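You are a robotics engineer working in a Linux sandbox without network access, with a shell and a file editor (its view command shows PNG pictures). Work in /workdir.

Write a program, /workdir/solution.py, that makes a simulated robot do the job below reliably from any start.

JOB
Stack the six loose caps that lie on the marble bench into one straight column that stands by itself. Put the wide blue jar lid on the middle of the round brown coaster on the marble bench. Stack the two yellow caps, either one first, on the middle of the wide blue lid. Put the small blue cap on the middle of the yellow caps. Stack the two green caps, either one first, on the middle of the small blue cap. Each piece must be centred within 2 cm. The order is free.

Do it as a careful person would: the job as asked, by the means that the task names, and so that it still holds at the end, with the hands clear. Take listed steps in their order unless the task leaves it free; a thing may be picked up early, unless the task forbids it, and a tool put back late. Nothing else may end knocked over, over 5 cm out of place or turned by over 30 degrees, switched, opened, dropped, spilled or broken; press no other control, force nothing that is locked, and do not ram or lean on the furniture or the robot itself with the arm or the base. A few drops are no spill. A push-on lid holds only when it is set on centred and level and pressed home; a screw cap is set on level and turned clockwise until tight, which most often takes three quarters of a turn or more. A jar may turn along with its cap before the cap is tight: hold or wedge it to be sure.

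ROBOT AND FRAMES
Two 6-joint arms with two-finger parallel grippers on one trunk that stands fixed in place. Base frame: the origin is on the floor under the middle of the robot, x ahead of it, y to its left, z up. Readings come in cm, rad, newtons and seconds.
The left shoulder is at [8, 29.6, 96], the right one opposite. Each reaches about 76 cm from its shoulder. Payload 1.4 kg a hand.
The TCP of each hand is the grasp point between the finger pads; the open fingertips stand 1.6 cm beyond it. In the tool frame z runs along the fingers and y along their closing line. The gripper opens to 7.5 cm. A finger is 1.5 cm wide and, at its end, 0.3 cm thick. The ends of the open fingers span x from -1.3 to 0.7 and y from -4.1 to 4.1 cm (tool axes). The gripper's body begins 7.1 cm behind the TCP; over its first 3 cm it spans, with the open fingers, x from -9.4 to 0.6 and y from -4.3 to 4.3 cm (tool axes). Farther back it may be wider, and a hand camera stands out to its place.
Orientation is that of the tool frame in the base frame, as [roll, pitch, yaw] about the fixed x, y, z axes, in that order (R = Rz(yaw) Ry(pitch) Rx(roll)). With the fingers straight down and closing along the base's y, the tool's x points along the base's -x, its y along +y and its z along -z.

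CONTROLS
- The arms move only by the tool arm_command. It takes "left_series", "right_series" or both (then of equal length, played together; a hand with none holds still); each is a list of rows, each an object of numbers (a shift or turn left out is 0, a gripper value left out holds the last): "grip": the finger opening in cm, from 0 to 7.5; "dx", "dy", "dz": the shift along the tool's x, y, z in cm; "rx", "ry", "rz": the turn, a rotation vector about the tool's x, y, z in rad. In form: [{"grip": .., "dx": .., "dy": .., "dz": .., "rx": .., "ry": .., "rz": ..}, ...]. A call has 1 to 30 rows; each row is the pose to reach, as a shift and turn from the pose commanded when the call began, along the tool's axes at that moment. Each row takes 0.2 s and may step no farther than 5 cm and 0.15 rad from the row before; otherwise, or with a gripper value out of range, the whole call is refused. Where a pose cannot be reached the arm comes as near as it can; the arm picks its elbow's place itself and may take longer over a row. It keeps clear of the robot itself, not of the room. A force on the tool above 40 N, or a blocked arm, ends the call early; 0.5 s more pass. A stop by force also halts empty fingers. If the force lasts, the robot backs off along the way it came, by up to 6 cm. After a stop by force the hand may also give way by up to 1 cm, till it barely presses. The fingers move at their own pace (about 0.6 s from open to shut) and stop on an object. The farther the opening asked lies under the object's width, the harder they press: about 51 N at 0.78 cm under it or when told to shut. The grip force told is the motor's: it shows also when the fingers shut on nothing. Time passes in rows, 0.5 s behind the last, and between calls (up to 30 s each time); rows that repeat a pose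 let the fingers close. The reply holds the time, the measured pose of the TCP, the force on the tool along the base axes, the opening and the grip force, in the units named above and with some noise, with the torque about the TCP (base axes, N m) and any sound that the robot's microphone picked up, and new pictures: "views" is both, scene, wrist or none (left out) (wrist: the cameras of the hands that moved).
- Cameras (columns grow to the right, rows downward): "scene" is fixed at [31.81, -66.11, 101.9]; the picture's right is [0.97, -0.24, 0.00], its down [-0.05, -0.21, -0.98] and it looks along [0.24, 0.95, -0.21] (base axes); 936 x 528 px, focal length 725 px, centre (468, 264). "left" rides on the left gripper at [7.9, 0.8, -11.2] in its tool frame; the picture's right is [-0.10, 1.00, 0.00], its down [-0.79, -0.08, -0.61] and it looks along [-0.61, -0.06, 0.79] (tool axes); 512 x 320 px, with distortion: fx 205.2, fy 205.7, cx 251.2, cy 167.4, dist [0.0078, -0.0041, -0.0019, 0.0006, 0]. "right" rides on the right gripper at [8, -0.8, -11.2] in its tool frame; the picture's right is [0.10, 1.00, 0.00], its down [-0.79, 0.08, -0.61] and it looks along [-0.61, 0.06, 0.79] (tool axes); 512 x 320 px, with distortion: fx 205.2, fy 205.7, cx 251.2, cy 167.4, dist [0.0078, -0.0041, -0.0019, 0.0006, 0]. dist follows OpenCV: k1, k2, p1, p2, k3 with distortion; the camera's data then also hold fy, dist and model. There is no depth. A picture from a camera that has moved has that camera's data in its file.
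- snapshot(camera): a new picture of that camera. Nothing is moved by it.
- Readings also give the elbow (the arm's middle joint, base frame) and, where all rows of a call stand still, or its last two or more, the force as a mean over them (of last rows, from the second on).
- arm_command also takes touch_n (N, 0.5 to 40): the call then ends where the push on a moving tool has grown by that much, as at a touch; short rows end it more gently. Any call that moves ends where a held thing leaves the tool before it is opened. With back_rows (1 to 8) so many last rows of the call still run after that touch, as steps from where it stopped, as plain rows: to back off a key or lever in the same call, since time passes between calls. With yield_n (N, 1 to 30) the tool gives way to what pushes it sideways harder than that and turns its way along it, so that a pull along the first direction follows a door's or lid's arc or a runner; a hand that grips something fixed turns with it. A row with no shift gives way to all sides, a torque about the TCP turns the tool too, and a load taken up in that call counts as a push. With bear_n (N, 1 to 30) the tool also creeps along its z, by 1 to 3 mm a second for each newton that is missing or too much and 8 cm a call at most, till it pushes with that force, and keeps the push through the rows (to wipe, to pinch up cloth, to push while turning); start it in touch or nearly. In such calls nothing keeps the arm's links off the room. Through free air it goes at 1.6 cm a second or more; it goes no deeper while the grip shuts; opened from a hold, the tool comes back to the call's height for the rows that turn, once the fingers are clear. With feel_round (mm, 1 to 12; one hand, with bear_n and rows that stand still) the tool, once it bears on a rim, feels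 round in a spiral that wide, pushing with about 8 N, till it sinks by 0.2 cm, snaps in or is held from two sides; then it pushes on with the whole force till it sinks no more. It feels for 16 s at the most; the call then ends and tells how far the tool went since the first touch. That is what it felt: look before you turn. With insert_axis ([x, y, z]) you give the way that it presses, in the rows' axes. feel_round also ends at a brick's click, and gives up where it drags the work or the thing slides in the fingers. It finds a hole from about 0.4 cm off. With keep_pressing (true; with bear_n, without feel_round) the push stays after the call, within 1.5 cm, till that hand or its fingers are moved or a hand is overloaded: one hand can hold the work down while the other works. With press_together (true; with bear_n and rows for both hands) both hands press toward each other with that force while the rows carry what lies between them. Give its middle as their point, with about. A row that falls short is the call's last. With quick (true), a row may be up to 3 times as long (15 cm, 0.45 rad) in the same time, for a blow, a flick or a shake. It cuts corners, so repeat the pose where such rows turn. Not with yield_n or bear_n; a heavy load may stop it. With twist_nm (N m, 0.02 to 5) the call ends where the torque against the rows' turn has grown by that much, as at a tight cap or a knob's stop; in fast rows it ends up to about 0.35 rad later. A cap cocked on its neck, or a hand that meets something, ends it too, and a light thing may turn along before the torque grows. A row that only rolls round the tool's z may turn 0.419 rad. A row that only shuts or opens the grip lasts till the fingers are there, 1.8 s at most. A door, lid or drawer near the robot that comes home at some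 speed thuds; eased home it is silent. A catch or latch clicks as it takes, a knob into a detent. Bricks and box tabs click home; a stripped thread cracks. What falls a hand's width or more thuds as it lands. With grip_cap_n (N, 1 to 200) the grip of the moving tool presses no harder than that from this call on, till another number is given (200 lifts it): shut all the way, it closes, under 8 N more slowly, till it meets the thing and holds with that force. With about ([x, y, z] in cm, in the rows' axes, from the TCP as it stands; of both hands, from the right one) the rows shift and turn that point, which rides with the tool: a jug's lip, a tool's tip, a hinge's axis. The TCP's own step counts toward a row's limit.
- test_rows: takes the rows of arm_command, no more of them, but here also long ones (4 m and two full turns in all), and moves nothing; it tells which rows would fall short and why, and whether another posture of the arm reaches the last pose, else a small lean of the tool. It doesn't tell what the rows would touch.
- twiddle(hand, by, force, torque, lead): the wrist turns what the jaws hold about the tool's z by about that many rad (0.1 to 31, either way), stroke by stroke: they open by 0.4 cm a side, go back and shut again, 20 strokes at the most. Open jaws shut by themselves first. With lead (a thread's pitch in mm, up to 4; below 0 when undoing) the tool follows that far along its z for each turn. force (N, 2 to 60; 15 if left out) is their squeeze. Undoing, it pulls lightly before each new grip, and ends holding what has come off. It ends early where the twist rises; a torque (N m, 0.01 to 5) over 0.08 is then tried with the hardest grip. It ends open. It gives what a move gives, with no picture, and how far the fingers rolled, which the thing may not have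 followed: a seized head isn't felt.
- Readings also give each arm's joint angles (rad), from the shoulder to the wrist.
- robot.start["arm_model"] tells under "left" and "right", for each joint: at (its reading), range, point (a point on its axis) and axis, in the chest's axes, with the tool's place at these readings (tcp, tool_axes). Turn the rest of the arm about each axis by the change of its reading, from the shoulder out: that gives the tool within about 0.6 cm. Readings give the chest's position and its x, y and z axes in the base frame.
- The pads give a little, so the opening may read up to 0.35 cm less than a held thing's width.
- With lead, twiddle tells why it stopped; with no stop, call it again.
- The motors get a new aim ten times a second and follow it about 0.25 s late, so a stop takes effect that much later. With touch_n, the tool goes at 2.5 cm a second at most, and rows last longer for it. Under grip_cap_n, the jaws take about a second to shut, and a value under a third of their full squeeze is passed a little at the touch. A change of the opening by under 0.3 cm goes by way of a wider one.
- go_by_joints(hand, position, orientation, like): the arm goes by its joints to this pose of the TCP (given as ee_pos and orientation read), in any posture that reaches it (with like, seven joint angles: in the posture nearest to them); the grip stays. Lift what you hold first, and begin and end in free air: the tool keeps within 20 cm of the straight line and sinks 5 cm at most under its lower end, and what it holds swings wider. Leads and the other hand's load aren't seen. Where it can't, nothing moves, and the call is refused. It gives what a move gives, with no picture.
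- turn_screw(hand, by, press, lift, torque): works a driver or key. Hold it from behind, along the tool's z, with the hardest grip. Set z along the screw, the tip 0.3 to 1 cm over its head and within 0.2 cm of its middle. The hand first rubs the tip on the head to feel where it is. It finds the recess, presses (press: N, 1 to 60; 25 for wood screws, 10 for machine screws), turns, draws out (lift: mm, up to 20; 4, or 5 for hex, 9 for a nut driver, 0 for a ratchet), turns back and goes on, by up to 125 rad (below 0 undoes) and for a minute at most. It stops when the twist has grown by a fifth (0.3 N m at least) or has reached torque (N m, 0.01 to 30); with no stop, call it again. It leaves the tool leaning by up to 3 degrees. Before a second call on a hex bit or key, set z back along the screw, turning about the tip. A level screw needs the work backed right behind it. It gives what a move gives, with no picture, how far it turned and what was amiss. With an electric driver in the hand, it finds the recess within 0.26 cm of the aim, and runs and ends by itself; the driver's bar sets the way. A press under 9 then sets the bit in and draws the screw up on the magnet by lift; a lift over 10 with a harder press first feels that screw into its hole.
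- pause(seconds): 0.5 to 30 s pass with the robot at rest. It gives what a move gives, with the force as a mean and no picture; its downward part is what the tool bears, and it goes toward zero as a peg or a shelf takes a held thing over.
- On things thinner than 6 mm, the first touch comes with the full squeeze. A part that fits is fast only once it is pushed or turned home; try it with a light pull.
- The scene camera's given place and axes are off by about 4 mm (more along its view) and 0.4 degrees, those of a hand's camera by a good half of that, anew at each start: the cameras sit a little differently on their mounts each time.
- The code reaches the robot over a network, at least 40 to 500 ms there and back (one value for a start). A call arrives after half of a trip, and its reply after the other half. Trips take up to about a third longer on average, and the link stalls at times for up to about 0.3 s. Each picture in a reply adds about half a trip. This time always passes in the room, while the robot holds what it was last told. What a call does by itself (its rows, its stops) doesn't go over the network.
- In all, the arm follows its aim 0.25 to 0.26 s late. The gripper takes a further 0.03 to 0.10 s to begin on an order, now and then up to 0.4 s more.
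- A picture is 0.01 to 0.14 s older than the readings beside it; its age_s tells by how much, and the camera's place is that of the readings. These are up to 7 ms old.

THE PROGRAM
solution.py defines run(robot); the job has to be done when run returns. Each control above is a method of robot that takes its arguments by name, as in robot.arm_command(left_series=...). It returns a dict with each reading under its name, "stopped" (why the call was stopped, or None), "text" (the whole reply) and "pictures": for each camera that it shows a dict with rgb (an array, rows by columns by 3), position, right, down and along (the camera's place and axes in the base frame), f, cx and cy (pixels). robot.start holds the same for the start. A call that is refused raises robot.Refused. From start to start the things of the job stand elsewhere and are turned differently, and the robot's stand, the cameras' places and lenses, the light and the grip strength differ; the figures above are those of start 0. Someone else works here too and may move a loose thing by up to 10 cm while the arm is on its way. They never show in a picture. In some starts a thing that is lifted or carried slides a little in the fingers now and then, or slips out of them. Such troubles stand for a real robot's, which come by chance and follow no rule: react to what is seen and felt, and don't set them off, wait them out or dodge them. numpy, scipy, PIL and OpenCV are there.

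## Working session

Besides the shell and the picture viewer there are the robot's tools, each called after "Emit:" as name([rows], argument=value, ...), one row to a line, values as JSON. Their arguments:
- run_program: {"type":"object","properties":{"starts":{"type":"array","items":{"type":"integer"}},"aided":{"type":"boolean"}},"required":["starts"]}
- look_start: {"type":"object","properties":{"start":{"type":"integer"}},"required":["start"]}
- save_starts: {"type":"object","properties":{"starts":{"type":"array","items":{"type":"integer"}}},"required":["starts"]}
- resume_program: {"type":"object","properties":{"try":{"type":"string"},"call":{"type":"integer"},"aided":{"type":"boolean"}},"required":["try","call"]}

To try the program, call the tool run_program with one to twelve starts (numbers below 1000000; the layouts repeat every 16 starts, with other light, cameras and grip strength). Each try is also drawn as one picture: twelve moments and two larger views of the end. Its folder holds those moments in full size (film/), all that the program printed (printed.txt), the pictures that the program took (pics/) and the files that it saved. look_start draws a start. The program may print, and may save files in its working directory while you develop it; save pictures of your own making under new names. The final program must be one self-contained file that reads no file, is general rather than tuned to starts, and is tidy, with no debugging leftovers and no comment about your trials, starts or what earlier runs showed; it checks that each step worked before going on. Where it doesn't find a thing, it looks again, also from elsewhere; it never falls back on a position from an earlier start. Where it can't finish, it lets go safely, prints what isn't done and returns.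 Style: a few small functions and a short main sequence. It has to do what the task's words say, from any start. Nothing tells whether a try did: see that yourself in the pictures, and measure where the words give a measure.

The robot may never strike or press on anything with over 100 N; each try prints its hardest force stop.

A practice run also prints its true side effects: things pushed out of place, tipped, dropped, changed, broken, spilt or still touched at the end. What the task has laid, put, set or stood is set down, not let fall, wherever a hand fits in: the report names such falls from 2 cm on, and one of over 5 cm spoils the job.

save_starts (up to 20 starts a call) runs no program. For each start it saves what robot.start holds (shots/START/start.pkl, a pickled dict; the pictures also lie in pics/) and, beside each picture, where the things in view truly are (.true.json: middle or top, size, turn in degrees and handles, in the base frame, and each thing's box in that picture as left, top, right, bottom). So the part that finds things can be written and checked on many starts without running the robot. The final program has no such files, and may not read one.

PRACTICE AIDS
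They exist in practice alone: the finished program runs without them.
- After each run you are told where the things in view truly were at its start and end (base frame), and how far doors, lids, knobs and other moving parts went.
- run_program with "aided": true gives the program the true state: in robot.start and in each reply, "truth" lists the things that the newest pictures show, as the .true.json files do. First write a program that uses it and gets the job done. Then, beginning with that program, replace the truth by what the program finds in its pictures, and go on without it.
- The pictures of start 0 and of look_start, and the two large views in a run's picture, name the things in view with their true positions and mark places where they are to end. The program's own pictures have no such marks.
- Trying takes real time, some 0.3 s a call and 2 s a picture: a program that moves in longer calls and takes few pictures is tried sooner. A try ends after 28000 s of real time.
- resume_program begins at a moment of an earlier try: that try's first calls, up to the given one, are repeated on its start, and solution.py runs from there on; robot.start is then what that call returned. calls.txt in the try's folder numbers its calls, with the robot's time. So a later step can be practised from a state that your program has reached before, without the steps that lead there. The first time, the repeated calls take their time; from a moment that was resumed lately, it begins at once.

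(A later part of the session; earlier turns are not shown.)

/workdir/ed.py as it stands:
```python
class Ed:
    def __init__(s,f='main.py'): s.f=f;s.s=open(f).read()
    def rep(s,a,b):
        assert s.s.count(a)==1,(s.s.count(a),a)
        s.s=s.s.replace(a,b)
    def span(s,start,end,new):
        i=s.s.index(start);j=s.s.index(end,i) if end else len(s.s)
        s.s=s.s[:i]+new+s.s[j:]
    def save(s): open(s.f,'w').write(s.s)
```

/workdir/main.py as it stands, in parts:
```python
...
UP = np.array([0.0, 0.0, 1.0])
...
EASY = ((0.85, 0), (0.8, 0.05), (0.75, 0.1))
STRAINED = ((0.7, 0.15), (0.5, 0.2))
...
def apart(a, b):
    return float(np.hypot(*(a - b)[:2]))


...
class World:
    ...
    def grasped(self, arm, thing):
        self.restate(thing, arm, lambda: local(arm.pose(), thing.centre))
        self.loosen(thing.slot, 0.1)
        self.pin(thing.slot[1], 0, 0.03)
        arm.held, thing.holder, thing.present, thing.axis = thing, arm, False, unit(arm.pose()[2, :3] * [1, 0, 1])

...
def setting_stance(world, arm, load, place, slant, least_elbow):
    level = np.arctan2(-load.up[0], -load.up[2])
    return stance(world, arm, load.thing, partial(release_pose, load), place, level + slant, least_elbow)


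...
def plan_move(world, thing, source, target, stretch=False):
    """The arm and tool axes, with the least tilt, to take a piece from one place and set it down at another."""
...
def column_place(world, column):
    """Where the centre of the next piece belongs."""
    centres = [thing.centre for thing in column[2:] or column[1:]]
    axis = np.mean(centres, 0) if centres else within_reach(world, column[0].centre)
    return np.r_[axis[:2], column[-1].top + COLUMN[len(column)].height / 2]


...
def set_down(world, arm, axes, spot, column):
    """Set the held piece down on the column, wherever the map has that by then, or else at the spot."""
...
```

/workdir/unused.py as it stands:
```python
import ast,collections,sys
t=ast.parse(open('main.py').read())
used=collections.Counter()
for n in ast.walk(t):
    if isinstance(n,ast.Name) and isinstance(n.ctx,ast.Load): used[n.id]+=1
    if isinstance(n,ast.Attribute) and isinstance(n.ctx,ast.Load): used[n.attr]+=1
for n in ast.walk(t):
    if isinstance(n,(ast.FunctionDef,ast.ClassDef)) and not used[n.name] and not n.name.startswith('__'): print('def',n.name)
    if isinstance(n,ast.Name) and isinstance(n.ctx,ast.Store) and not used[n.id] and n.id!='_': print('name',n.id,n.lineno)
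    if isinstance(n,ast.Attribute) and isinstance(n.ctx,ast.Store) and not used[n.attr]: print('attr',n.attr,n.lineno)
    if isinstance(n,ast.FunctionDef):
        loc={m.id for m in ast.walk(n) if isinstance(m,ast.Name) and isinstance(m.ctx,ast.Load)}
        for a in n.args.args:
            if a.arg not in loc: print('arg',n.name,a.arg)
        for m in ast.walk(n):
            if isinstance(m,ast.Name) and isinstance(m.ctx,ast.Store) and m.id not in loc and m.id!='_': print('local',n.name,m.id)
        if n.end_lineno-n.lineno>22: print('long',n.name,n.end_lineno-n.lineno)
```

```bash
cd /workdir && sed -n 420,760p main.py
```

```text
# What is where

def over_bench(point):
    return 25 < point[0] < 90 and abs(point[1]) < 50


class Thing:
    """A piece or the coaster. The state holds its place in the base frame, or in tool axes while an arm has it."""

    def __init__(self, kind, state, slot):
        self.kind, self.state, self.slot = kind, state, slot
        self.holder, self.axis = None, UP
        self.mapped = False  # it has a place on the map
        self.present = False  # and was there when that place was last in sight
        self.seen = None  # in the last picture: found, not found, or (None) hidden
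        self.missed_by = set()  # cameras that have reported it gone; glare must not raise the same alarm twice

    @property
    def centre(self):
        return apply(self.holder.pose(), self.state[self.slot]) if self.holder else self.state[self.slot]

    @property
    def up(self):
        return self.holder.pose()[:3, :3] @ self.axis if self.holder else UP

    @property
    def top(self):
        return self.centre[2] + self.kind.height / 2

    def body(self):
        return self.centre + cylinder(self.kind, self.up)

    def lies_on(self, other, within):
        return abs(self.top - self.kind.height - other.top) < 0.55 and apart(self.centre, other.centre) < within


class World:
    """The map of the things and the errors of the three cameras, kept in one Kalman filter."""

    def __init__(self, robot):
        self.robot, self.state = robot, np.zeros(27 + 3 * len(COLUMN))
        self.scene = Eye("scene", self.state, np.arange(9))
        self.arms = [Arm(name, self.state, np.arange(9) + start, robot) for name, start in (("left", 9), ("right", 18))]
        self.things = [Thing(kind, self.state, np.arange(3) + 27 + 3 * i) for i, kind in enumerate(COLUMN)]
        self.cov = np.diag(np.repeat([0.007, 0.5, 0] + [0.05, 0.6, 1.5] * 2 + [1] * len(COLUMN), 3) ** 2)
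        self.ground = []  # places where things lay at first, and so on the bench

    def standing(self):
        return [thing for thing in self.things if thing.present]

    def missing(self):
        return [thing for thing in self.things if not thing.present and not thing.holder]

    def column(self):
        """The coaster and the pieces that stand centred on it in the right order."""
        column = [thing for thing in self.things[:1] if thing.present]
        for level, kind in enumerate(COLUMN[1:], 1):
            for piece in self.standing():
                if len(column) == level and piece.kind is kind:
                    bears = any(other.lies_on(piece, kind.radius) for other in self.standing())
                    if piece.lies_on(column[-1], column[-1].kind.leeway + 0.3 * bears):
                        column.append(piece)
        return column

    def pin(self, slots, values, doubts):
        """Set parts of the state anew, forgetting what was known of them."""
        self.state[slots] = values
        self.cov[slots, :] = self.cov[:, slots] = 0
        self.cov[slots, slots] = np.square(doubts)

    def loosen(self, slots, doubts):
        self.cov[slots, slots] += np.square(doubts)

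    def linear(self, measure, thing, *eyes):
        """A measure of the state, and how it changes with the thing's place and the eyes' errors."""
        value, slope = measure(), np.zeros((3, len(self.state)))
        for slot in np.concatenate([part.slot for part in (thing, *eyes) if part]):
            self.state[slot] += 1e-4
            slope[:, slot] = (measure() - value) / 1e-4
            self.state[slot] -= 1e-4
        return value, slope

    def restate(self, thing, arm, place):
        """Keep place() for the thing from now on, with the doubts that follow from the former ones."""
        change = np.eye(len(self.state))
        self.state[thing.slot], change[thing.slot] = self.linear(place, thing, arm)
        self.cov = change @ self.cov @ change.T

    def grasped(self, arm, thing):
        self.restate(thing, arm, lambda: local(arm.pose(), thing.centre))
        self.loosen(thing.slot, 0.1)
        self.pin(thing.slot[1], 0, 0.03)
        arm.held, thing.holder, thing.present, thing.axis = thing, arm, False, unit(arm.pose()[2, :3] * [1, 0, 1])

    def released(self, arm, height=None):
        """The held piece now stands with its centre at this height, or is lost if none is given."""
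        thing = arm.held
        self.restate(thing, arm, lambda: thing.centre)
        arm.held = thing.holder = None
        thing.mapped = thing.present = height is not None
        thing.missed_by = set()
        if thing.present:
            self.loosen(thing.slot[:2], 0.15)
            self.pin(thing.slot[2], height, 0.03)

    def expect(self, eye, thing):
        """The thing's centre in the camera's axes, and how that changes with the state."""
        return self.linear(lambda: local(eye.pose() @ eye.mount, thing.centre), thing, eye, thing.holder)

    def update(self, eye, view, thing, found, nudged=False):
        """Take a fit into the filter, the less the more it surprises, unless it contradicts it."""
        measured, axes = local(view.pose, found.centre), view.pose[:3, :3]
        noise = np.linalg.inv(axes.T @ found.information @ axes + 1e-3 * np.eye(3)) + 0.05 ** 2 * np.eye(3)
        noise += np.outer(measured, measured) * (0.0006 * measured[2] * (1 + 1.5 / thing.kind.radius)) ** 2
        expected, slope = self.expect(eye, thing)
        cov = self.cov.copy()
        if nudged:  # a held thing may have slid down, another may have been pushed across the line of sight
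            sight = unit(found.centre - view.pose[:3, 3])[:2]
            across = np.pad(np.eye(2) - np.outer(sight, sight), (0, 1))
            cov[np.ix_(thing.slot, thing.slot)] += 0.25 * (np.outer(thing.axis, thing.axis) if thing.holder else across)
            cov[eye.slot[3:6], eye.slot[3:6]] += 0.01
        total, surprise = slope @ cov @ slope.T + noise, measured - expected
        size = surprise @ np.linalg.solve(total, surprise)
        if size > (8 if nudged else 20):
            return False
        total *= max(1, size / 6)
        gain = cov @ slope.T @ np.linalg.inv(total)
        self.state += gain @ surprise
        self.cov = cov - gain @ total @ gain.T
        view.pose = eye.pose() @ eye.mount
        return True

    def hidden(self, view, thing, centre):
        """Mask of what the hands and the other things cover or could be mistaken for."""
        distance = np.linalg.norm(local(view.pose, centre))
        others = [t.body() for t in self.standing() if t is not thing
                  and (t.kind.colour == thing.kind.colour or np.linalg.norm(local(view.pose, t.centre)) < distance)]
        if thing.holder:
            pose = thing.holder.pose()
            parts = [apply(pose, part) for part in thing.holder.shape()[:-1]]
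            nearest = [part[np.linalg.norm(part - centre, axis=1).argmin()] for part in parts]
            before = [part for part, point in zip(parts, nearest) if view.depth(point) < view.depth(centre) - 0.7]
            return view.cover(others + before, 1)
        return np.maximum(view.cover(others, 2), view.hands)

    def track(self, eye, view, thing):
        """Look for a thing where the map has it: True if there, False if not, None if it can't be seen from here."""
        expected, slope = self.expect(eye, thing)
        if expected[2] < thing.kind.radius + 3 or (abs(expected[:2] / expected[2]) * view.focal > view.middle).any():
            return None
        doubt = np.sqrt(np.diag(slope @ self.cov @ slope.T)[:2].max()) * view.focal[0] / expected[2]
        hidden = self.hidden(view, thing, thing.centre)
        for nudged in (False, True):
            if nudged and thing.holder not in (None, eye):
                return None  # only the hand's own camera is near enough to tell a slide in the fingers
            reach = int(min(3 * doubt + 0.5 * view.focal[0] / expected[2] if nudged else max(3 * doubt - 3, 0), 40))
            found = find(view, thing.kind, thing.centre, 1 + expected[2] / 40, hidden, reach, thing.up)
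            if found.visible < 0.3 and not nudged:
                return None
            clear = found.visible > 0.3 and found.agreeing > (0.8 if nudged else 0.5)
            if clear and self.update(eye, view, thing, found, nudged):
                thing.present = not thing.holder
                return True
        area, around = view.cover([thing.body()]) > hidden, view.cover([thing.body()], reach) > 0
        filled = view.match[thing.kind.colour][area].mean() if area.sum() > 40 else 0.3
        if filled < 0.1 and view.hands[around].mean() < 0.05 and eye.name not in thing.missed_by:
            thing.present = False
            thing.missed_by.add(eye.name)
        return None if filled > 0.7 and found.visible * found.agreeing < 0.45 else False

    def resting_places(self, view, thing, pixel):
        """Where a thing seen at this pixel could lie, on the bench or on another; each with the doubt in its height."""
        kind, origin, ray = thing.kind, view.pose[:3, 3], view.ray(pixel)
        others = [t for t in self.standing() if t is not thing]
        covered = [t for t in self.missing() if t is not thing and t.mapped and t.top > BENCH + 3]
        if kind is COASTER:
            others = covered = []
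        for base in [None] + others + covered if ray[2] < -0.15 else []:
            centre = origin + ray * ((base.top if base else BENCH) + kind.height / 2 - origin[2]) / ray[2]
            borne = apart(centre, base.centre) < base.kind.radius if base else over_bench(centre)
            gaps = [apart(centre, t.centre) - t.kind.radius for t in others
                    if abs(t.centre[2] - centre[2]) < (t.kind.height + kind.height) / 2 - 0.3]
            if borne and min(gaps, default=0) > -0.4:
                yield centre, 0.4 if min(gaps, default=np.inf) < kind.radius - 0.3 else 0.03

    def search(self, eye, view, thing):
        """Look for a thing all over the bench, among the patches of its colour that nothing else accounts for."""
        kind, hits = thing.kind, []
        taken = [t.body() for t in self.things
                 if t.holder or t.present and t.kind.colour == kind.colour and t is not thing]
        patches = (cv2.GaussianBlur(view.match[kind.colour], (0, 0), 1) > 0.5) & (view.cover(taken, 3) == 0)
        _, _, stats, middles = cv2.connectedComponentsWithStats(patches.astype(np.uint8))
        for area, pixel in zip(stats[1:, 4], middles[1:]):
            for guess, _ in self.resting_places(view, thing, pixel) if area > 20 else []:
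                whole = view.cover([guess + cylinder(kind)]).sum()
                if 0.25 * whole < area < 2.3 * whole:
                    found = find(view, kind, guess, 3, self.hidden(view, thing, guess), int(0.5 * np.sqrt(whole)))
                    for centre, vertical in self.resting_places(view, thing, view.project(found.centre)[0]):
                        misfit = abs(view.depth(found.centre) / view.depth(centre) - 1)
                        least = 0.7 if thing.present and apart(centre, thing.centre) > 3 else 0.36
                        if found.agreeing > 0.6 and found.agreeing * found.visible > least and misfit < 0.1:
                            hits.append((found.agreeing * np.sqrt(found.visible) - 4 * misfit, centre, vertical, found))
        if hits:
            _, centre, vertical, found = max(hits, key=lambda hit: hit[0])
            self.pin(thing.slot, centre, [4, 4, vertical])
            thing.mapped = thing.present = True
            self.update(eye, view, thing, found)
        return bool(hits)

    def drift(self):
        """Allow for what may have changed since the last picture: the arms' errors, and the places of the things."""
        for arm in self.arms:
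            way = gap(arm.last_seen_at, arm.reading)
            far = np.linalg.norm(way[:3]) + 25 * np.linalg.norm(way[3:])
            if far > 0.05:
                self.loosen(arm.slot, np.repeat([0.001 + 0.00015 * far, 0.04 + 0.004 * far, 0], 3))
            if arm.held:
                self.loosen(arm.held.slot[::2], 0.015 + 0.002 * far)
            arm.last_seen_at = arm.reading
        for thing in self.things:
            thing.seen = None
            self.loosen(thing.slot[:2], 0.02)

    def take_in(self, eye, reply):
        view = eye.view(reply)
        self.drift()
        for arm in self.arms:
            hand = view.cover([apply(arm.pose(), part) for part in arm.shape()], 2 if arm is eye else 4)
            view.hands = np.maximum(view.hands, hand)
        for thing in sorted(self.things, key=lambda t: (bool(t.holder), t.kind is not LID, -t.kind.radius)):
            thing.seen = thing.mapped and self.track(eye, view, thing)
        for thing in sorted(self.things, key=lambda t: (-t.kind.radius, t.present)):
            if not thing.holder and (thing.seen is False or not thing.present):
                thing.seen = self.search(eye, view, thing)
        for thing in self.missing():
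            thing.present = thing.mapped and any(t.seen and t.lies_on(thing, 1) for t in self.standing())

    def look(self, *eyes):
        """Take a picture with each of these cameras; gives the things that one of them found."""
        seen = set()
        for eye in eyes:
            self.take_in(eye, self.robot.snapshot(camera=eye.name))
            seen |= {thing for thing in self.standing() if thing.seen}
        return seen


# Planning

def opening(kind):
    return min(OPEN, 2 * kind.radius + 2.4)


def above(pose, height):
    """The pose this much higher on the slanting line of approach, along which all joints keep turning one way."""
    return shifted(pose, height * (UP - 0.6 * unit(pose[:3, 2] * [1, 1, 0])))


def grasp_pose(kind, centre, axes):
    """The tool's pose that takes a piece at this place by its sides, with the fingertips clear of what it lies on."""
    return frame(axes, centre - np.r_[(axes @ PAD)[:2], (axes @ TIP)[2] + kind.height / 2 - kind.bare])


def release_pose(load, place, axes):
    """The tool's pose that holds the piece just over this place, with the fingertips clear of what is under it."""
    kind = load.thing.kind
    bare = (axes @ (TIP - load.centre))[2] + kind.height / 2
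    lift = max(AIR + 0.6 * kind.radius * np.hypot(*(axes @ load.up)[:2]), AIR + 0.25 - bare)
    return frame(axes, place + lift * UP - axes @ load.centre)


def clearance(poses, parts, things):
    """Least distance from the hand's parts to the bench or the things, each taken as solid down to the bench."""
    points = np.vstack([apply(pose, part) for pose in poses for part in parts])
    gaps = [np.maximum(points[:, 2] - t.top, np.hypot(*(points - t.centre)[:, :2].T) - t.kind.radius).min()
            for t in things]
    return min(gaps + [points[:, 2].min() - BENCH])


def stance(world, arm, thing, pose_with, place, tilt, least_elbow):
    """Tool axes with this tilt in which the arm can hold the thing at this place without touching another, or None."""
    others = [t for t in world.standing() if t is not thing]
    for swing in np.radians([0, 12, -12, 25, -25, 40, -40, 55, -55, 75, -75]):
        pose = pose_with(place, leaning(arm.heading(place) + swing, tilt))
        path = [above(pose, height) for height in (0, 1, 2, HOVER)]
        if clearance(path, arm.bulk(), others) > 0.8 and clearance(path, fingers(opening(thing.kind)), others) > 0.15:
            if arm.reaches(pose, least_elbow):
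                return pose[:3, :3]
            if swing == 0:
                break
    return None


def setting_stance(world, arm, load, place, slant, least_elbow):
    level = np.arctan2(-load.up[0], -load.up[2])
    return stance(world, arm, load.thing, partial(release_pose, load), place, level + slant, least_elbow)


def nearest_arm(world, point):
    return min(world.arms, key=lambda arm: apart(arm.pivots[0], point))


def plan_move(world, thing, source, target, stretch=False):
    """The arm and tool axes, with the least tilt, to take a piece from one place and set it down at another."""
    for least_elbow, slant in EASY + STRAINED:
        arms = world.arms if (least_elbow, slant) in EASY else [nearest_arm(world, target)]
        for tilt in np.radians(np.arange(22, 60, 3)):
            for arm in sorted(arms, key=lambda arm: (arm.parked, apart(arm.pivots[0], target))):
                load = Load(thing, local(grasp_pose(thing.kind, source, leaning(0, tilt)), source), leaning(0, tilt)[2])
                if setting_stance(world, arm, load, target, slant, least_elbow) is not None:
                    bend = least_elbow if arm is nearest_arm(world, source) else max(least_elbow, 0.75)
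                    pose_with = partial(grasp_pose, thing.kind)
                    axes = stance(world, arm, thing, pose_with, source, tilt, STRETCHED if stretch else bend)
                    if axes is not None:
                        return arm, axes
    return None


def free_spots(world, thing):
    """Places on the bench with room around them, nearest to the thing first."""
    ground = cv2.convexHull(np.float32(world.ground)[:, :2].copy())
    (x0, y0), (x1, y1) = ground.min((0, 1)), ground.max((0, 1))
    spots = [np.array([x, y, BENCH + thing.kind.height / 2]) for x in np.arange(x0, x1, 4) for y in np.arange(y0, y1, 4)
             if cv2.pointPolygonTest(ground, (float(x), float(y)), False) >= 0]
    room = thing.kind.radius + 3.5
    spots = [s for s in spots if all(apart(s, t.centre) > t.kind.radius + room for t in world.standing())]
    return sorted(spots, key=lambda s: apart(s, thing.centre))


def within_reach(world, point):
    """The point itself, or one up to 1 cm nearer to an arm where it lies at the very end of the reach."""
    arm = nearest_arm(world, point)
    for inward in np.linspace(0, 1, 6):
        near = point + inward * unit((arm.pivots[0] - point) * [1, 1, 0])
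        if arm.reaches(grasp_pose(GREEN, near + 8 * UP, leaning(arm.heading(point), 1.0)), 0.8):
            break
    return near


def column_place(world, column):
```

```bash
cd /workdir && sed -n 760,1030p main.py
```

```text
def column_place(world, column):
    """Where the centre of the next piece belongs."""
    centres = [thing.centre for thing in column[2:] or column[1:]]
    axis = np.mean(centres, 0) if centres else within_reach(world, column[0].centre)
    return np.r_[axis[:2], column[-1].top + COLUMN[len(column)].height / 2]


def lying_over(world, base, radius):
    """The things that stand higher than this one and reach into a circle around its middle, the topmost first."""
    over = [t for t in world.standing()
            if t.top > base.top + 0.4 and apart(t.centre, base.centre) < radius + t.kind.radius]
    return sorted(over, key=lambda t: -t.top)


def in_the_way(world, column):
    return lying_over(world, column[-1], COLUMN[len(column)].radius + 0.3)


def destinations(world, thing):
    """Places for a piece, the best first: the column if it is its turn, then bench spots on the way there."""
    column = world.column()
    due = column and thing.kind is COLUMN[len(column)] and set(in_the_way(world, column)) <= {thing}
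    if due:
        yield column_place(world, column), column
    for spot in free_spots(world, thing)[:10]:
        if not due or plan_move(world, thing, spot, column_place(world, column)):
            yield spot, []
    if not thing.present:
        yield from ((spot, []) for spot in free_spots(world, thing))


# Motions

def cross(world, arm, pose):
    """Go to the pose along the lowest way that passes clear of everything."""
    now = arm.pose()
    for height in np.arange(min(now[2, 3], pose[2, 3]), 105, 0.5):
        start, end = (shifted(p, max(0, height - p[2, 3]) * UP) for p in (now, pose))
        way = [between(start, end, share) for share in np.linspace(0, 1, 25)]
        if clearance(way, arm.shape(), world.standing()) > 1.8:
            break
    if start[2, 3] > now[2, 3]:
        arm.move(start, stride=1.2)
    arm.move(end)
    if end[2, 3] > pose[2, 3]:
        arm.move(pose, stride=1.2)


def park(world, arm):
    if not arm.parked:
        place = arm.pivots[0] * [1, 1.2, 0] + [27, 0, 101]
        cross(world, arm, frame(leaning(arm.heading(place), 0.35), place))
        arm.fix_aim()
        arm.parked = True


def travel(world, arm, pose):
    for other in world.arms:
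        if other is not arm:
            park(world, other)
    cross(world, arm, pose)


def middle(points):
    """The middle of these points; with none, that of the bench ahead."""
    return np.mean(points or [BENCH_MIDDLE], 0)


def overlook(world, arm, point, height, tilt):
    """Bring the hand's camera to where it looks down on the bench around a point."""
    heading = arm.heading(point)
    reach = np.clip(apart(point, arm.pivots[0]) - 13, 30, 50)
    place = arm.pivots[0] * [1, 1, 0] + [reach * np.cos(heading), reach * np.sin(heading), BENCH + height]
    travel(world, arm, frame(leaning(heading, tilt), place))


def calibrate(world, arm):
    """Find the camera's true mount from the fingertips, and the arm's errors from two looks at the bench."""
    known = [t.centre for t in world.standing()]
    replies, fits = [], []
    for height, tilt in ((19, 0.3), (14, 0.75)):
        overlook(world, arm, middle(known), height, tilt)
        replies.append(world.robot.snapshot(camera=arm.name))
    for reply in replies + [world.robot.start]:
        view = View(reply["pictures"][arm.name])
        view.pose = arm.mount
        fits.append(fit(view, "dark", partial(fingertips, arm.width), np.zeros(3), 1.0, view.cover([])))
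    best = max(fits, key=lambda found: found.agreeing)
    if best.agreeing > 0.6:
        arm.mount = shifted(arm.mount, -best.centre)
    for reply in replies:
        world.take_in(arm, reply)


def watch(world, *eyes):
    """Look, and make sure that nothing has been moved; gives the things seen."""
    before = {thing: thing.centre for thing in world.standing()}
    seen = world.look(*eyes)
    for thing, place in before.items():
        if not thing.present or np.linalg.norm(thing.centre - place) > 1.5:
            raise Mishap(f"the {thing.kind.name} is not where it was")
    return seen


def line_up(world, arm, goal, within, *eyes):
    """Close in on goal(), which follows the map; where friction leaves the hand too far off, rise and try anew."""
    for attempt in range(6):
        seen = set()
        for height in (2.1, 0.9, 0):
            arm.move(above(goal(), height), FINE)
            seen |= watch(world, arm, *eyes)
        miss = arm.miss(goal())
        if np.hypot(*miss[:2]) < within + 0.03 * attempt and abs(miss[2]) < 0.22 + 0.03 * attempt:
            return seen
        arm.move(shifted(arm.pose(), UP), FINE)
    raise Mishap(f"the {arm.name} hand does not line up")


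def pick_up(world, arm, thing, axes):
    kind = thing.kind

    def goal():
        return grasp_pose(kind, thing.centre, axes)
    travel(world, arm, above(goal(), HOVER))
    arm.grip(opening(kind))
    watch(world, world.scene, arm)
    if not thing.seen:
        raise Mishap(f"the {kind.name} is not seen in front of the fingers")
    line_up(world, arm, goal, 0.3)
    arm.grip(0)
    if abs(arm.width - 2 * kind.radius) > 0.3:
        raise Mishap(f"the fingers closed to {arm.width} cm and not on the {kind.name}")
    world.grasped(arm, thing)
    arm.move(shifted(arm.pose(), 2.2 * UP), stride=0.8)
    world.look(arm, world.scene)


def set_down(world, arm, axes, spot, column):
    """Set the held piece down on the column, wherever the map has that by then, or else at the spot."""
    thing = arm.held

    def place():
        return column_place(world, column) if column else spot

    def goal():
        return release_pose(arm.load, place(), axes)
    travel(world, arm, above(goal(), HOVER))
    seen = watch(world, world.scene, arm) | line_up(world, arm, goal, 0.35 if thing.kind is LID else 0.22, world.scene)
    if column and column[-1] not in seen:
        raise Mishap(f"the {column[-1].kind.name} is not seen under the {thing.kind.name}")
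    for piece in column[1:]:
        world.loosen(piece.slot[:2], 0.1)
    world.released(arm, place()[2])
    arm.grip(opening(thing.kind))
    arm.move(above(arm.pose(), 2.0), stride=0.8)
    arm.move(above(arm.pose(), 3.0))
    if thing not in watch(world, world.scene, arm):
        raise Mishap(f"the {thing.kind.name} is not seen where it was set down")


def fetch(world):
    """Pick up the piece that is due, or first one that lies in its way."""
    column = world.column()
    if not column:
        raise Mishap("the coaster is not in sight")
    kind = COLUMN[len(column)]
    due = [t for t in world.standing() if t.kind is kind and t not in column]
    due.sort(key=lambda t: apart(t.centre, column[0].centre))
    for stretch, thing in product((False, True), in_the_way(world, column)[:1] or due):
        thing = (lying_over(world, thing, thing.kind.radius - 0.3) + [thing])[0]
        for place, _ in destinations(world, thing):
            plan = plan_move(world, thing, thing.centre, place, stretch)
            if plan:
                return pick_up(world, plan[0], thing, plan[1])
    raise Mishap(f"no {kind.name} can be reached" if due else f"no {kind.name} is in sight")


def deliver(world, arm, places):
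    """Set the held piece down at the first of these places that the arm can get it to."""
    for place, column in places:
        for least_elbow, slant in EASY + STRAINED:
            axes = setting_stance(world, arm, arm.load, place, slant, least_elbow - 0.05)
            if axes is not None:
                return set_down(world, arm, axes, place, column)
    raise Mishap(f"there is no place for the {arm.held.kind.name}")


def put_aside(world):
    for arm in world.arms:
        if arm.held:
            deliver(world, arm, [(spot, []) for spot in free_spots(world, arm.held)])


def back_off(world):
    """Open the hands that hold nothing, lift them clear, and look afresh."""
    for arm in world.arms:
        if not arm.parked:
            if not arm.holds():
                if arm.held:
                    world.released(arm)
                arm.grip(OPEN if arm.width > opening(YELLOW) + 0.5 else opening(YELLOW))
            if arm.pose()[2, 3] < BENCH + 15:
                arm.move(above(arm.pose(), 2.5), stride=1.2)
            arm.fix_aim()
            world.look(arm)
    world.look(world.scene)


def recover(world):
    """Back off; for what is still missing then, look from other sides as well."""
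    back_off(world)
    if world.missing():
        put_aside(world)
    for side in (0, 12, -12):
        for arm in world.arms:
            if world.missing():
                overlook(world, arm, middle(world.ground) + [0, side, 0], 20 - abs(side) / 2, 0.3 + abs(side) / 40)
                world.look(world.scene, arm)


def withdraw(world):
    for arm in world.arms:
        park(world, arm)


def prepare(world):
    world.take_in(world.scene, world.robot.start)
    withdraw(world)
    for arm in world.arms:
        calibrate(world, arm)
    world.ground = [thing.centre for thing in world.standing()]


def advance(world):
    """Take the next step; True once the whole column is seen standing with the hands clear."""
    holder = next((arm for arm in world.arms if arm.held), None)
    if not world.ground:
        prepare(world)
    elif holder:
        deliver(world, holder, destinations(world, holder.held))
    elif len(world.column()) < len(COLUMN):
        fetch(world)
    else:
        withdraw(world)
        watch(world, world.scene)
        return len(world.column()) == len(COLUMN)
    return False


def give_up(world):
    for step in (back_off, put_aside, back_off, put_aside, withdraw):
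        try:
            step(world)
        except Mishap as mishap:
            print(mishap)
    lacking = [kind.name for kind in COLUMN[max(1, len(world.column())):]]
    print("Not stacked: " + ", ".join(lacking) if lacking else "The column could not be checked with the hands clear.")


def run(robot):
    world, step, mishaps = World(robot), advance, 0
    for _ in range(70):
        try:
            if step(world):
                print("The six caps stand in one column on the coaster.")
                return
            step = advance
        except Mishap as mishap:
            print(f"{mishap}; looking again")
            step, mishaps = recover, mishaps + 1
            if mishaps > 12:
```

```bash
cd /workdir && cat > p1.py <<'EOF'
from ed import Ed
e=Ed()
e.rep("""        for least_elbow, slant in EASY + STRAINED:
            axes = setting_stance(world, arm, arm.load, place, slant, least_elbow - 0.05)
            if axes is not None:
                return set_down(world, arm, axes, place, column)
""","""        for least_elbow, most_slant in EASY + STRAINED:
            for slant in np.arange(most_slant, -0.01, -0.05):
                axes = setting_stance(world, arm, arm.load, place, slant, least_elbow - 0.05)
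                if axes is not None:
                    return set_down(world, arm, axes, place, column)
""")
e.rep("""        self.holder, self.axis = None, UP
""","""        self.holder, self.axis, self.taken_from = None, UP, np.zeros(3)
""")
e.rep("""    def grasped(self, arm, thing):
""","""    def grasped(self, arm, thing):
        thing.taken_from = thing.centre
""")
e.rep("""        if not due or plan_move(world, thing, spot, column_place(world, column)):
""","""        if not due or apart(spot, thing.taken_from) > 3 and plan_move(world, thing, spot, column_place(world, column)):
""")
e.save()
EOF
python p1.py && python unused.py; awk 'length>120' main.py; cat t39.py; tail -8 main.py
```

```text
def run
long track 23
from dbg import *
run=sys.argv[1]
s,log,looks=load(run)
for n in map(int,sys.argv[2:]):
    L=next(l for l in looks if l['n']==n);w,eye=world_at(s,L);w.take_in(eye,reply_of(s,log,n))
    a=next(a for a in w.arms if a.held);ld=a.load;col=w.column();P=column_place(w,col);print(n,'place',P,'coaster',col[0].centre,'load',ld.centre,np.degrees(np.arctan2(-ld.up[0],-ld.up[2])))
    for slant in (-.05,0,.05,.1,.15,.2):
        level=np.arctan2(-ld.up[0],-ld.up[2]);p=release_pose(ld,P,leaning(a.heading(P),level+slant));path=[above(p,h) for h in(0,1,2,HOVER)];o=w.standing()
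        print('  slant',slant,'bulk %.2f fingers %.2f'%(clearance(path,a.bulk(),o),clearance(path,fingers(opening(ld.thing.kind)),o)),[('%.2f'%j[2],ok) for j,ok in(a.inverse(q,a.zero,.05) for q in(p,a.reading_for(p)))])
                return
            step = advance
        except Mishap as mishap:
            print(f"{mishap}; looking again")
            step, mishaps = recover, mishaps + 1
            if mishaps > 12:
                break
    give_up(world)
```

```bash
cd /workdir && cat t33.py; cat t36.py; cat dev.py; ls | head -80
```

```text
"""planner coverage for dropped / moved pieces"""
from dbg import *
import collections
def setup(n):
    s=pickle.load(open(f'shots/{n}/start.pkl','rb'));T=[t for t in json.load(open(f'shots/{n}/pics/000_scene.true.json'))['things'] if t['name'] in('lid','coaster')]
    w=World(types.SimpleNamespace(start=s));P=[np.array(t['centre'],float) for t in T];P[0],P[1]=P[1],P[0]
    if len(P)<7: return None
    for t,p in zip(w.things,P): p[2]=BENCH+t.kind.height/2;w.state[t.slot]=p;t.present=t.mapped=True
    w.ground=[p.copy() for p in P];return w,P
class Done(Exception): pass
def fake_pick(world,arm,thing,*a): raise Done(arm,thing,a)
main.pick_up=fake_pick
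if __name__=='__main__':
  mode=sys.argv[1];N=int(sys.argv[2]);rng=np.random.default_rng(1);res=collections.Counter();bad=[];t0=time.time();worst=0
  for n in range(16):
    r=setup(n)
    if not r: print('skip',n);continue
    w,P=r
    for _ in range(N):
        for t,p in zip(w.things,P): w.state[t.slot]=p
        k=int(rng.integers(1,7))
        for i in range(1,k): w.state[w.things[i].slot]=column_place(w,w.things[:i])
        t=w.things[k];C=P[0];r=t.kind.radius
        for _ in range(100):
            if mode=='drop': c=P[k]+(C-P[k])*rng.choice([rng.uniform(0,1),1])+np.r_[rng.normal(0,4,2),0]
            else: a=rng.uniform(0,6.28);c=P[k]+rng.uniform(2,10)*np.array([np.cos(a),np.sin(a),0])
            under=[o for o in w.things if o is not t and apart(o.centre,c)<o.kind.radius+r]
            base=max(under,key=lambda o:o.top,default=None)
            if base is None: c[2]=BENCH+t.kind.height/2;where='bench';break
            if mode=='drop' and base.kind in(COASTER,LID) and apart(base.centre,c)<base.kind.radius-.3: c[2]=base.top+t.kind.height/2;where=base.kind.name;break
        w.state[t.slot]=c
        if t in w.column(): continue
        if k in(2,5): w.things[k+1].present=False
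        t1=time.time()
        try: main.fetch(w)
        except Done as d: res[where,'ok']+=1
        except Mishap as m: res[where,'no']+=1;bad.append((n,k,where,c,'dC %.1f'%apart(c,C),'dist %.1f'%min(apart(a.pivots[0],c) for a in w.arms),'gap %.1f'%min([apart(o.centre,c)-o.kind.radius-r for o in w.things if o is not t and o.top>t.top-t.kind.height+.1],default=9)))
        worst=max(worst,time.time()-t1)
        for x in w.things: x.present=True
  print(sorted(res.items()),'time',time.time()-t0,'worst',worst)
  for b in bad[:45]: print(*b)
import glob,re,sys,collections
for f in sorted(sum([glob.glob(f'runs/{a}*/trace.txt') for a in sys.argv[1:]],[])):
    T=open(f).read();looks=re.findall(r'look#(\d+) (\w+) (\S+)',T)
    odd=[f'{n}{e[0]}:{c}' for n,e,c in looks if re.search('[a-z!]',c)]
    tries=[len(re.findall('mv#',b)) for b in re.split('PICK|SET',T)[1:]]
    print(f.split('/')[1],'moves',tries,len(odd),odd[:5],re.findall(r'found \w',T[T.index('PICK'):]))

# ---- development harness ----
import pickle, time, traceback, copy
np.set_printoptions(precision=2, suppress=True, linewidth=200)
_run = run
DEV = dict(log=[], n=0, out=[], t=0, looks=[])
def say(*a): DEV['out'].append(' '.join(str(x) for x in a))
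class Logger:
    def __init__(s, robot): s.r = robot; s.start = robot.start; s.Refused = robot.Refused
    def __getattr__(s, name):
        f = getattr(s.r, name)
        def call(**k):
            r = f(**k); DEV['n'] += 1; DEV['log'].append((name, k, r)); DEV['t'] = r.get('time_s') or DEV['t']
            if r.get('stopped') or 'sound' in r.get('text', ''): say('  !!', DEV['n'], name, r.get('stopped'), [l for l in r['text'].split('\n') if 'sound' in l])
            return r
        return call
def _wrap(cls, name, before=None, after=None):
    f = getattr(cls, name) if cls else globals()[name]
    def g(*a, **k):
        if before: before(*a, **k)
        r = f(*a, **k)
        if after: after(r, *a, **k)
        return r
    setattr(cls, name, g) if cls else globals().__setitem__(name, g)
def _short(t): return {'coaster': 'C', 'wide blue lid': 'L', 'yellow cap': 'Y', 'small blue cap': 'B', 'green cap': 'G'}[t.kind.name]
def _map(w): return ' '.join(f'{_short(t)}{t.centre}' for t in w.standing())
def _before_look(w, eye, reply):
    idx = next((i + 1 for i, l in enumerate(DEV['log']) if l[2] is reply), 0)
    DEV['looks'].append(dict(n=idx, eye=eye.name, state=w.state.copy(), cov=w.cov.copy(), ground=list(w.ground),
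        things=[dict({k: v for k, v in vars(t).items() if k not in ('kind', 'state', 'slot')}, holder=t.holder and t.holder.name, missed_by=set(t.missed_by)) for t in w.things],
        eyes={e.name: {k: v for k, v in vars(e).items() if k in ('mount', 'reading', 'last_seen_at', 'width', 'joints', 'parked')} for e in w.arms + [w.scene]}))
    DEV['found'] = []
def _after_look(r, w, eye, reply):
    s = ''.join(('^' if t.seen else '~' if t.seen is None else 'v') if t.holder else _short(t) if t.seen else '!' if not t.present else '.' if t.seen is None else _short(t).lower() for t in w.things)
    ld = tr = ''
    for a in w.arms:
        if a.held:
            ld = f'load {a.load.centre} pitch {np.degrees(np.arctan2(-a.load.up[0], -a.load.up[2])):.0f}'
            if reply.get('truth'):
                c = a.held.centre; T = min((t for t in reply['truth'] if t['name'] == 'lid'), key=lambda t: np.linalg.norm(c - t['centre']))
                tr = f"est-true {c - T['centre']} tilt {T['tilt']}"
    say(f"  look#{DEV['looks'][-1]['n']} {eye.name} {s} {eye.pose()[:3, 3] if eye.name != 'scene' else ''} {ld} {tr} {' '.join(DEV['found'])}")
_wrap(World, 'take_in', before=_before_look, after=_after_look)
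_wrap(World, 'search', after=lambda r, w, e, v, t: r and DEV['found'].append(f'found {_short(t)}{t.centre}'))
_wrap(Arm, 'move', after=lambda r, a, pose, stride=2.0: stride == FINE and say(f"    mv#{DEV['n']} miss {np.round(a.miss(pose) * 10)} q3 {a.joints[2]:.2f}"))
_wrap(Arm, 'grip', after=lambda r, a, w: say(f"    grip#{DEV['n']} {w:.1f} -> {a.width}"))
def _tilt(a, A, p): return f'tilt {np.degrees(np.arccos(-A[2, 2])):.0f} swing {np.degrees(np.arctan2(A[1, 2], A[0, 2]) - a.heading(p)):.0f}'
_wrap(None, 'pick_up', before=lambda w, a, t, A: say(f"PICK #{DEV['n']} t={DEV['t']} {t.kind.name} {t.centre} {a.name} {_tilt(a, A, t.centre)}"))
_wrap(None, 'set_down', before=lambda w, a, A, p, c: say(f"SET #{DEV['n']} {p} {_tilt(a, A, p)}"), after=lambda r, w, *a: say('MAP', len(w.column()), _map(w)))
_wrap(None, 'calibrate', after=lambda r, w, a: say('CAL', a.name, np.degrees(w.state[a.slot][:3]), w.state[a.slot][3:], 'mount', a.mount[:3, 3]))
_wrap(None, 'recover', before=lambda w: say('RECOVER', DEV['n']), after=lambda r, w: say('MAP', len(w.column()), _map(w)))
_wrap(Mishap, '__init__', before=lambda m, text: say('MISHAP', DEV['n'], text))
def run(robot):
    t0 = time.process_time()
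    try: _run(Logger(robot))
    except Exception: say(traceback.format_exc()); print(traceback.format_exc())
    finally:
        say('END', DEV['t'], 'cpu', round(time.process_time() - t0))
        open('trace.txt', 'w').write('\n'.join(DEV['out']) + '\n')
        for _, _, r in DEV['log']:
            for p in r.get('pictures', {}).values(): p['rgb'] = cv2.imencode('.png', p['rgb'])[1]
        pickle.dump((robot.start, DEV['log']), open('log.pkl', 'wb')); pickle.dump(DEV['looks'], open('looks.pkl', 'wb'))
after.pkl
arm.py
before.pkl
dbg.py
dev.py
dv.py
e1.py
e30.py
ed.py
err.pkl
ex4.py
ex5.py
ex6.py
exp_head.py
faults.py
fr.py
hm.py
kin.py
lag.pkl
lib_tmp.py
main.py
main_v1.py
main_v2.py
main_v3.py
main_v4.py
main_v5.py
main_v6.py
main_v7.py
main_v8.py
mv.pkl
mv.py
o1.txt
o_a.txt
o_b.txt
o_drop.txt
o_move.txt
p1.py
pics
pnp.py
rdbg.py
refs.pkl
replay.py
runs
rv.py
same.py
shape.pkl
shots
solution.py
start0
stats.py
stats2.py
t1.py
t10.py
t11.py
t12.py
t13.py
t14.py
t15.py
t16.py
t17.py
t18.py
t19.py
t2.py
t20.py
t21.py
t22.py
t23.py
t24.py
t25.py
t26.py
t27.py
t3.py
t31.py
t32.py
t33.py
t34.py
t35.py
t36.py
t37.py
t38.py
```

```bash
cd /workdir && cp main.py main_v9.py && cat main.py dev.py > solution.py && python t39.py 025_start3036 30; timeout 500 python t33.py move 10 | head -20
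```

```text
30 place [70.57  4.65 73.89] coaster [70.57  4.65 72.29] load [0.35 0.01 1.47] 54.892090304396014
  slant -0.05 bulk 2.46 fingers 1.39 [('0.70', True), ('0.57', True)]
  slant 0 bulk 1.53 fingers 1.29 [('0.84', True), ('0.74', True)]
  slant 0.05 bulk 0.76 fingers 1.38 [('0.94', True), ('0.86', True)]
  slant 0.1 bulk 0.00 fingers 1.47 [('1.02', True), ('0.95', True)]
  slant 0.15 bulk -0.75 fingers 1.57 [('1.09', True), ('1.02', True)]
  slant 0.2 bulk -1.50 fingers 1.66 [('1.15', True), ('1.08', True)]
[(('bench', 'ok'), 160)] time 33.18962526321411 worst 8.162485837936401
```

Emit:
run_program(starts=[4000,4012,4014,4006,4001,4028,4030,4003])

```text
start 4000: the program ran to its end; ended at 294 s after 243 calls; force stops 0; side effects: none; picture: runs/026_start4000/film.png
truly, at the start (base frame, cm): lid middle [53.0, 20.0, 73.3], turned -90.0 degrees; coaster middle [73.2, 6.7, 72.3], turned 91.0 degrees; lid middle [65.0, 20.0, 72.6], turned -90.0 degrees; lid middle [50.0, 9.0, 72.6], turned -90.0 degrees; lid middle [65.0, -10.0, 72.6], turned -90.0 degrees; lid middle [50.0, -2.0, 72.5], turned -90.0 degrees; lid middle [55.0, -10.0, 72.5], turned -90.0 degrees
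truly, at the end (base frame, cm): lid middle [72.4, 6.7, 73.9], turned -97.0 degrees; coaster middle [73.2, 6.7, 72.3], turned 91.0 degrees; lid middle [72.3, 6.7, 75.8], turned -100.0 degrees; lid middle [72.3, 6.8, 77.1], turned -83.0 degrees; lid middle [72.4, 6.8, 78.4], turned -72.0 degrees; lid middle [72.3, 6.9, 80.7], turned -72.0 degrees; lid middle [72.3, 6.8, 79.6], turned -70.0 degrees
truly, parts that move: top chest drawer slides from 0 (shut) to 343 (open) mm: 0 at the start, 0 to 0 on the way, 0 at the end; middle chest drawer slides from 0 (shut) to 343 (open) mm: 0 at the start, 0 to 0 on the way, 0 at the end; left low cupboard door turns from 0 (shut) to 108 (open) degrees: 0 at the start, 0 to 0 on the way, 0 at the end
The six caps stand in one column on the coaster.

start 4012: the program ran to its end; ended at 274 s after 223 calls; force stops 0; side effects: none; picture: runs/026_start4012/film.png
truly, at the start (base frame, cm): lid middle [48.0, 20.0, 73.3], turned -90.0 degrees; coaster middle [70.4, 4.7, 72.3], turned -34.0 degrees; lid middle [60.0, 20.0, 72.6], turned -90.0 degrees; lid middle [45.0, 9.0, 72.6], turned -90.0 degrees; lid middle [60.0, -10.0, 72.6], turned -90.0 degrees; lid middle [45.0, -2.0, 72.5], turned -90.0 degrees; lid middle [50.0, -10.0, 72.5], turned -90.0 degrees
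truly, at the end (base frame, cm): lid middle [70.6, 4.4, 73.9], turned -98.0 degrees; coaster middle [70.4, 4.7, 72.3], turned -34.0 degrees; lid middle [70.6, 4.3, 75.8], turned -102.0 degrees; lid middle [70.5, 4.3, 77.1], turned -85.0 degrees; lid middle [70.6, 4.3, 78.4], turned -75.0 degrees; lid middle [70.4, 4.2, 80.7], turned -72.0 degrees; lid middle [70.4, 4.5, 79.6], turned -69.0 degrees
truly, parts that move: top chest drawer slides from 0 (shut) to 343 (open) mm: 0 at the start, 0 to 0 on the way, 0 at the end; middle chest drawer slides from 0 (shut) to 343 (open) mm: 0 at the start, 0 to 0 on the way, 0 at the end; left low cupboard door turns from 0 (shut) to 108 (open) degrees: 0 at the start, 0 to 0 on the way, 0 at the end
The six caps stand in one column on the coaster.

start 4014: the program ran to its end; ended at 237 s after 257 calls; force stops 0; side effects: none; picture: runs/026_start4014/film.png
truly, at the start (base frame, cm): lid middle [53.0, 10.0, 73.3], turned -90.0 degrees; coaster middle [72.2, -8.4, 72.3], turned 18.0 degrees; lid middle [65.0, 10.0, 72.6], turned -90.0 degrees; lid middle [50.0, -1.0, 72.6], turned -90.0 degrees; lid middle [65.0, -20.0, 72.6], turned -90.0 degrees; lid middle [50.0, -12.0, 72.5], turned -90.0 degrees; lid middle [55.0, -20.0, 72.5], turned -90.0 degrees
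truly, at the end (base frame, cm): lid middle [72.0, -8.4, 73.9], turned -112.0 degrees; coaster middle [72.2, -8.4, 72.3], turned 18.0 degrees; lid middle [72.0, -8.4, 75.8], turned -117.0 degrees; lid middle [72.0, -8.5, 77.1], turned -107.0 degrees; lid middle [72.0, -8.4, 78.4], turned -82.0 degrees; lid middle [71.9, -8.5, 80.7], turned -94.0 degrees; lid middle [71.9, -8.5, 79.6], turned -83.0 degrees
truly, parts that move: top chest drawer slides from 0 (shut) to 343 (open) mm: 0 at the start, 0 to 0 on the way, 0 at the end
The six caps stand in one column on the coaster.

start 4006: the program ran to its end; ended at 307 s after 241 calls; force stops 0; side effects: none; picture: runs/026_start4006/film.png
truly, at the start (base frame, cm): lid middle [48.0, 15.0, 73.3], turned -90.0 degrees; coaster middle [69.1, -3.6, 72.3], turned -166.0 degrees; lid middle [60.0, 15.0, 72.6], turned -90.0 degrees; lid middle [45.0, 4.0, 72.6], turned -90.0 degrees; lid middle [60.0, -15.0, 72.6], turned -90.0 degrees; lid middle [45.0, -7.0, 72.5], turned -90.0 degrees; lid middle [50.0, -15.0, 72.5], turned -90.0 degrees
truly, at the end (base frame, cm): lid middle [69.2, -3.6, 73.9], turned -114.0 degrees; coaster middle [69.1, -3.6, 72.3], turned -166.0 degrees; lid middle [69.1, -3.5, 75.8], turned -123.0 degrees; lid middle [69.1, -3.5, 77.1], turned -108.0 degrees; lid middle [69.2, -3.4, 78.4], turned -82.0 degrees; lid middle [69.2, -3.4, 80.7], turned -98.0 degrees; lid middle [69.1, -3.3, 79.6], turned -85.0 degrees
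truly, parts that move: top chest drawer slides from 0 (shut) to 343 (open) mm: 0 at the start, 0 to 0 on the way, 0 at the end
The six caps stand in one column on the coaster.

start 4001: the program ran to its end; ended at 270 s after 292 calls; force stops 0; side effects: none; picture: runs/026_start4001/film.png
truly, at the start (base frame, cm): lid middle [53.0, 20.0, 73.3], turned -90.0 degrees; coaster middle [69.7, 7.5, 72.3], turned 129.0 degrees; lid middle [65.0, 20.0, 72.6], turned -90.0 degrees; lid middle [50.0, 9.0, 72.6], turned -90.0 degrees; lid middle [65.0, -10.0, 72.6], turned -90.0 degrees; lid middle [50.0, -2.0, 72.5], turned -90.0 degrees; lid middle [55.0, -10.0, 72.5], turned -90.0 degrees
truly, at the end (base frame, cm): lid middle [70.0, 7.4, 73.9], turned -98.0 degrees; coaster middle [69.7, 7.5, 72.3], turned 129.0 degrees; lid middle [70.1, 7.4, 75.8], turned -101.0 degrees; lid middle [70.2, 7.4, 77.1], turned -84.0 degrees; lid middle [70.2, 7.5, 78.4], turned -73.0 degrees; lid middle [70.0, 7.4, 79.6], turned -73.0 degrees; lid middle [70.2, 7.4, 80.7], turned -69.0 degrees
truly, parts that move: top chest drawer slides from 0 (shut) to 343 (open) mm: 0 at the start, 0 to 0 on the way, 0 at the end; middle chest drawer slides from 0 (shut) to 343 (open) mm: 0 at the start, 0 to 0 on the way, 0 at the end; left low cupboard door turns from 0 (shut) to 108 (open) degrees: 0 at the start, 0 to 0 on the way, 0 at the end
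The six caps stand in one column on the coaster.

start 4028: the program ran to its end; ended at 216 s after 206 calls; force stops 0; side effects: none; picture: runs/026_start4028/film.png
truly, at the start (base frame, cm): lid middle [48.0, 20.0, 73.3], turned -90.0 degrees; coaster middle [70.4, 4.7, 72.3], turned -34.0 degrees; lid middle [60.0, 20.0, 72.6], turned -90.0 degrees; lid middle [45.0, 9.0, 72.6], turned -90.0 degrees; lid middle [60.0, -10.0, 72.6], turned -90.0 degrees; lid middle [45.0, -2.0, 72.5], turned -90.0 degrees; lid middle [50.0, -10.0, 72.5], turned -90.0 degrees
truly, at the end (base frame, cm): lid middle [70.3, 4.6, 73.9], turned -99.0 degrees; coaster middle [70.4, 4.7, 72.3], turned -34.0 degrees; lid middle [70.3, 4.6, 75.8], turned -102.0 degrees; lid middle [70.1, 4.6, 77.1], turned -83.0 degrees; lid middle [70.4, 4.7, 78.4], turned -73.0 degrees; lid middle [70.3, 4.7, 80.7], turned -72.0 degrees; lid middle [70.4, 4.7, 79.6], turned -67.0 degrees
truly, parts that move: top chest drawer slides from 0 (shut) to 343 (open) mm: 0 at the start, 0 to 0 on the way, 0 at the end; middle chest drawer slides from 0 (shut) to 343 (open) mm: 0 at the start, 0 to 0 on the way, 0 at the end; left low cupboard door turns from 0 (shut) to 108 (open) degrees: 0 at the start, 0 to 0 on the way, 0 at the end
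The six caps stand in one column on the coaster.

start 4030: the program ran to its end; ended at 216 s after 251 calls; force stops 0; side effects: none; picture: runs/026_start4030/film.png
truly, at the start (base frame, cm): lid middle [53.0, 10.0, 73.3], turned -90.0 degrees; coaster middle [72.2, -8.4, 72.3], turned 18.0 degrees; lid middle [65.0, 10.0, 72.6], turned -90.0 degrees; lid middle [50.0, -1.0, 72.6], turned -90.0 degrees; lid middle [65.0, -20.0, 72.6], turned -90.0 degrees; lid middle [50.0, -12.0, 72.5], turned -90.0 degrees; lid middle [55.0, -20.0, 72.5], turned -90.0 degrees
truly, at the end (base frame, cm): lid middle [72.4, -8.4, 73.9], turned -112.0 degrees; coaster middle [72.2, -8.4, 72.3], turned 18.0 degrees; lid middle [72.3, -8.5, 75.8], turned -111.0 degrees; lid middle [72.4, -8.6, 77.1], turned -106.0 degrees; lid middle [72.4, -8.6, 78.4], turned -82.0 degrees; lid middle [72.2, -8.5, 80.7], turned -94.0 degrees; lid middle [72.3, -8.5, 79.6], turned -84.0 degrees
truly, parts that move: top chest drawer slides from 0 (shut) to 343 (open) mm: 0 at the start, 0 to 0 on the way, 0 at the end; middle chest drawer slides from 0 (shut) to 343 (open) mm: 0 at the start, 0 to 0 on the way, 0 at the end
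The six caps stand in one column on the coaster.

start 4003: the program ran to its end; ended at 206 s after 208 calls; force stops 0; side effects: none; picture: runs/026_start4003/film.png
truly, at the start (base frame, cm): lid middle [48.0, 15.0, 73.3], turned -90.0 degrees; coaster middle [60.4, -2.9, 72.3], turned -153.0 degrees; lid middle [60.0, 15.0, 72.6], turned -90.0 degrees; lid middle [45.0, 4.0, 72.6], turned -90.0 degrees; lid middle [60.0, -15.0, 72.6], turned -90.0 degrees; lid middle [45.0, -7.0, 72.5], turned -90.0 degrees; lid middle [50.0, -15.0, 72.5], turned -90.0 degrees; top chest drawer middle [57.0, 29.8, 53.8], slid to 0.0 (shut 0.0, open 34.3)
truly, at the end (base frame, cm): lid middle [60.3, -3.0, 73.9], turned -110.0 degrees; coaster middle [60.4, -2.9, 72.3], turned -153.0 degrees; lid middle [60.1, -3.0, 77.1], turned -106.0 degrees; lid middle [60.3, -3.1, 75.8], turned -105.0 degrees; lid middle [60.2, -3.0, 78.4], turned -80.0 degrees; lid middle [60.3, -3.1, 79.6], turned -95.0 degrees; lid middle [60.2, -3.0, 80.7], turned -83.0 degrees
truly, parts that move: top chest drawer slides from 0 (shut) to 343 (open) mm: 0 at the start, 0 to 0 on the way, 0 at the end
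The six caps stand in one column on the coaster.
```

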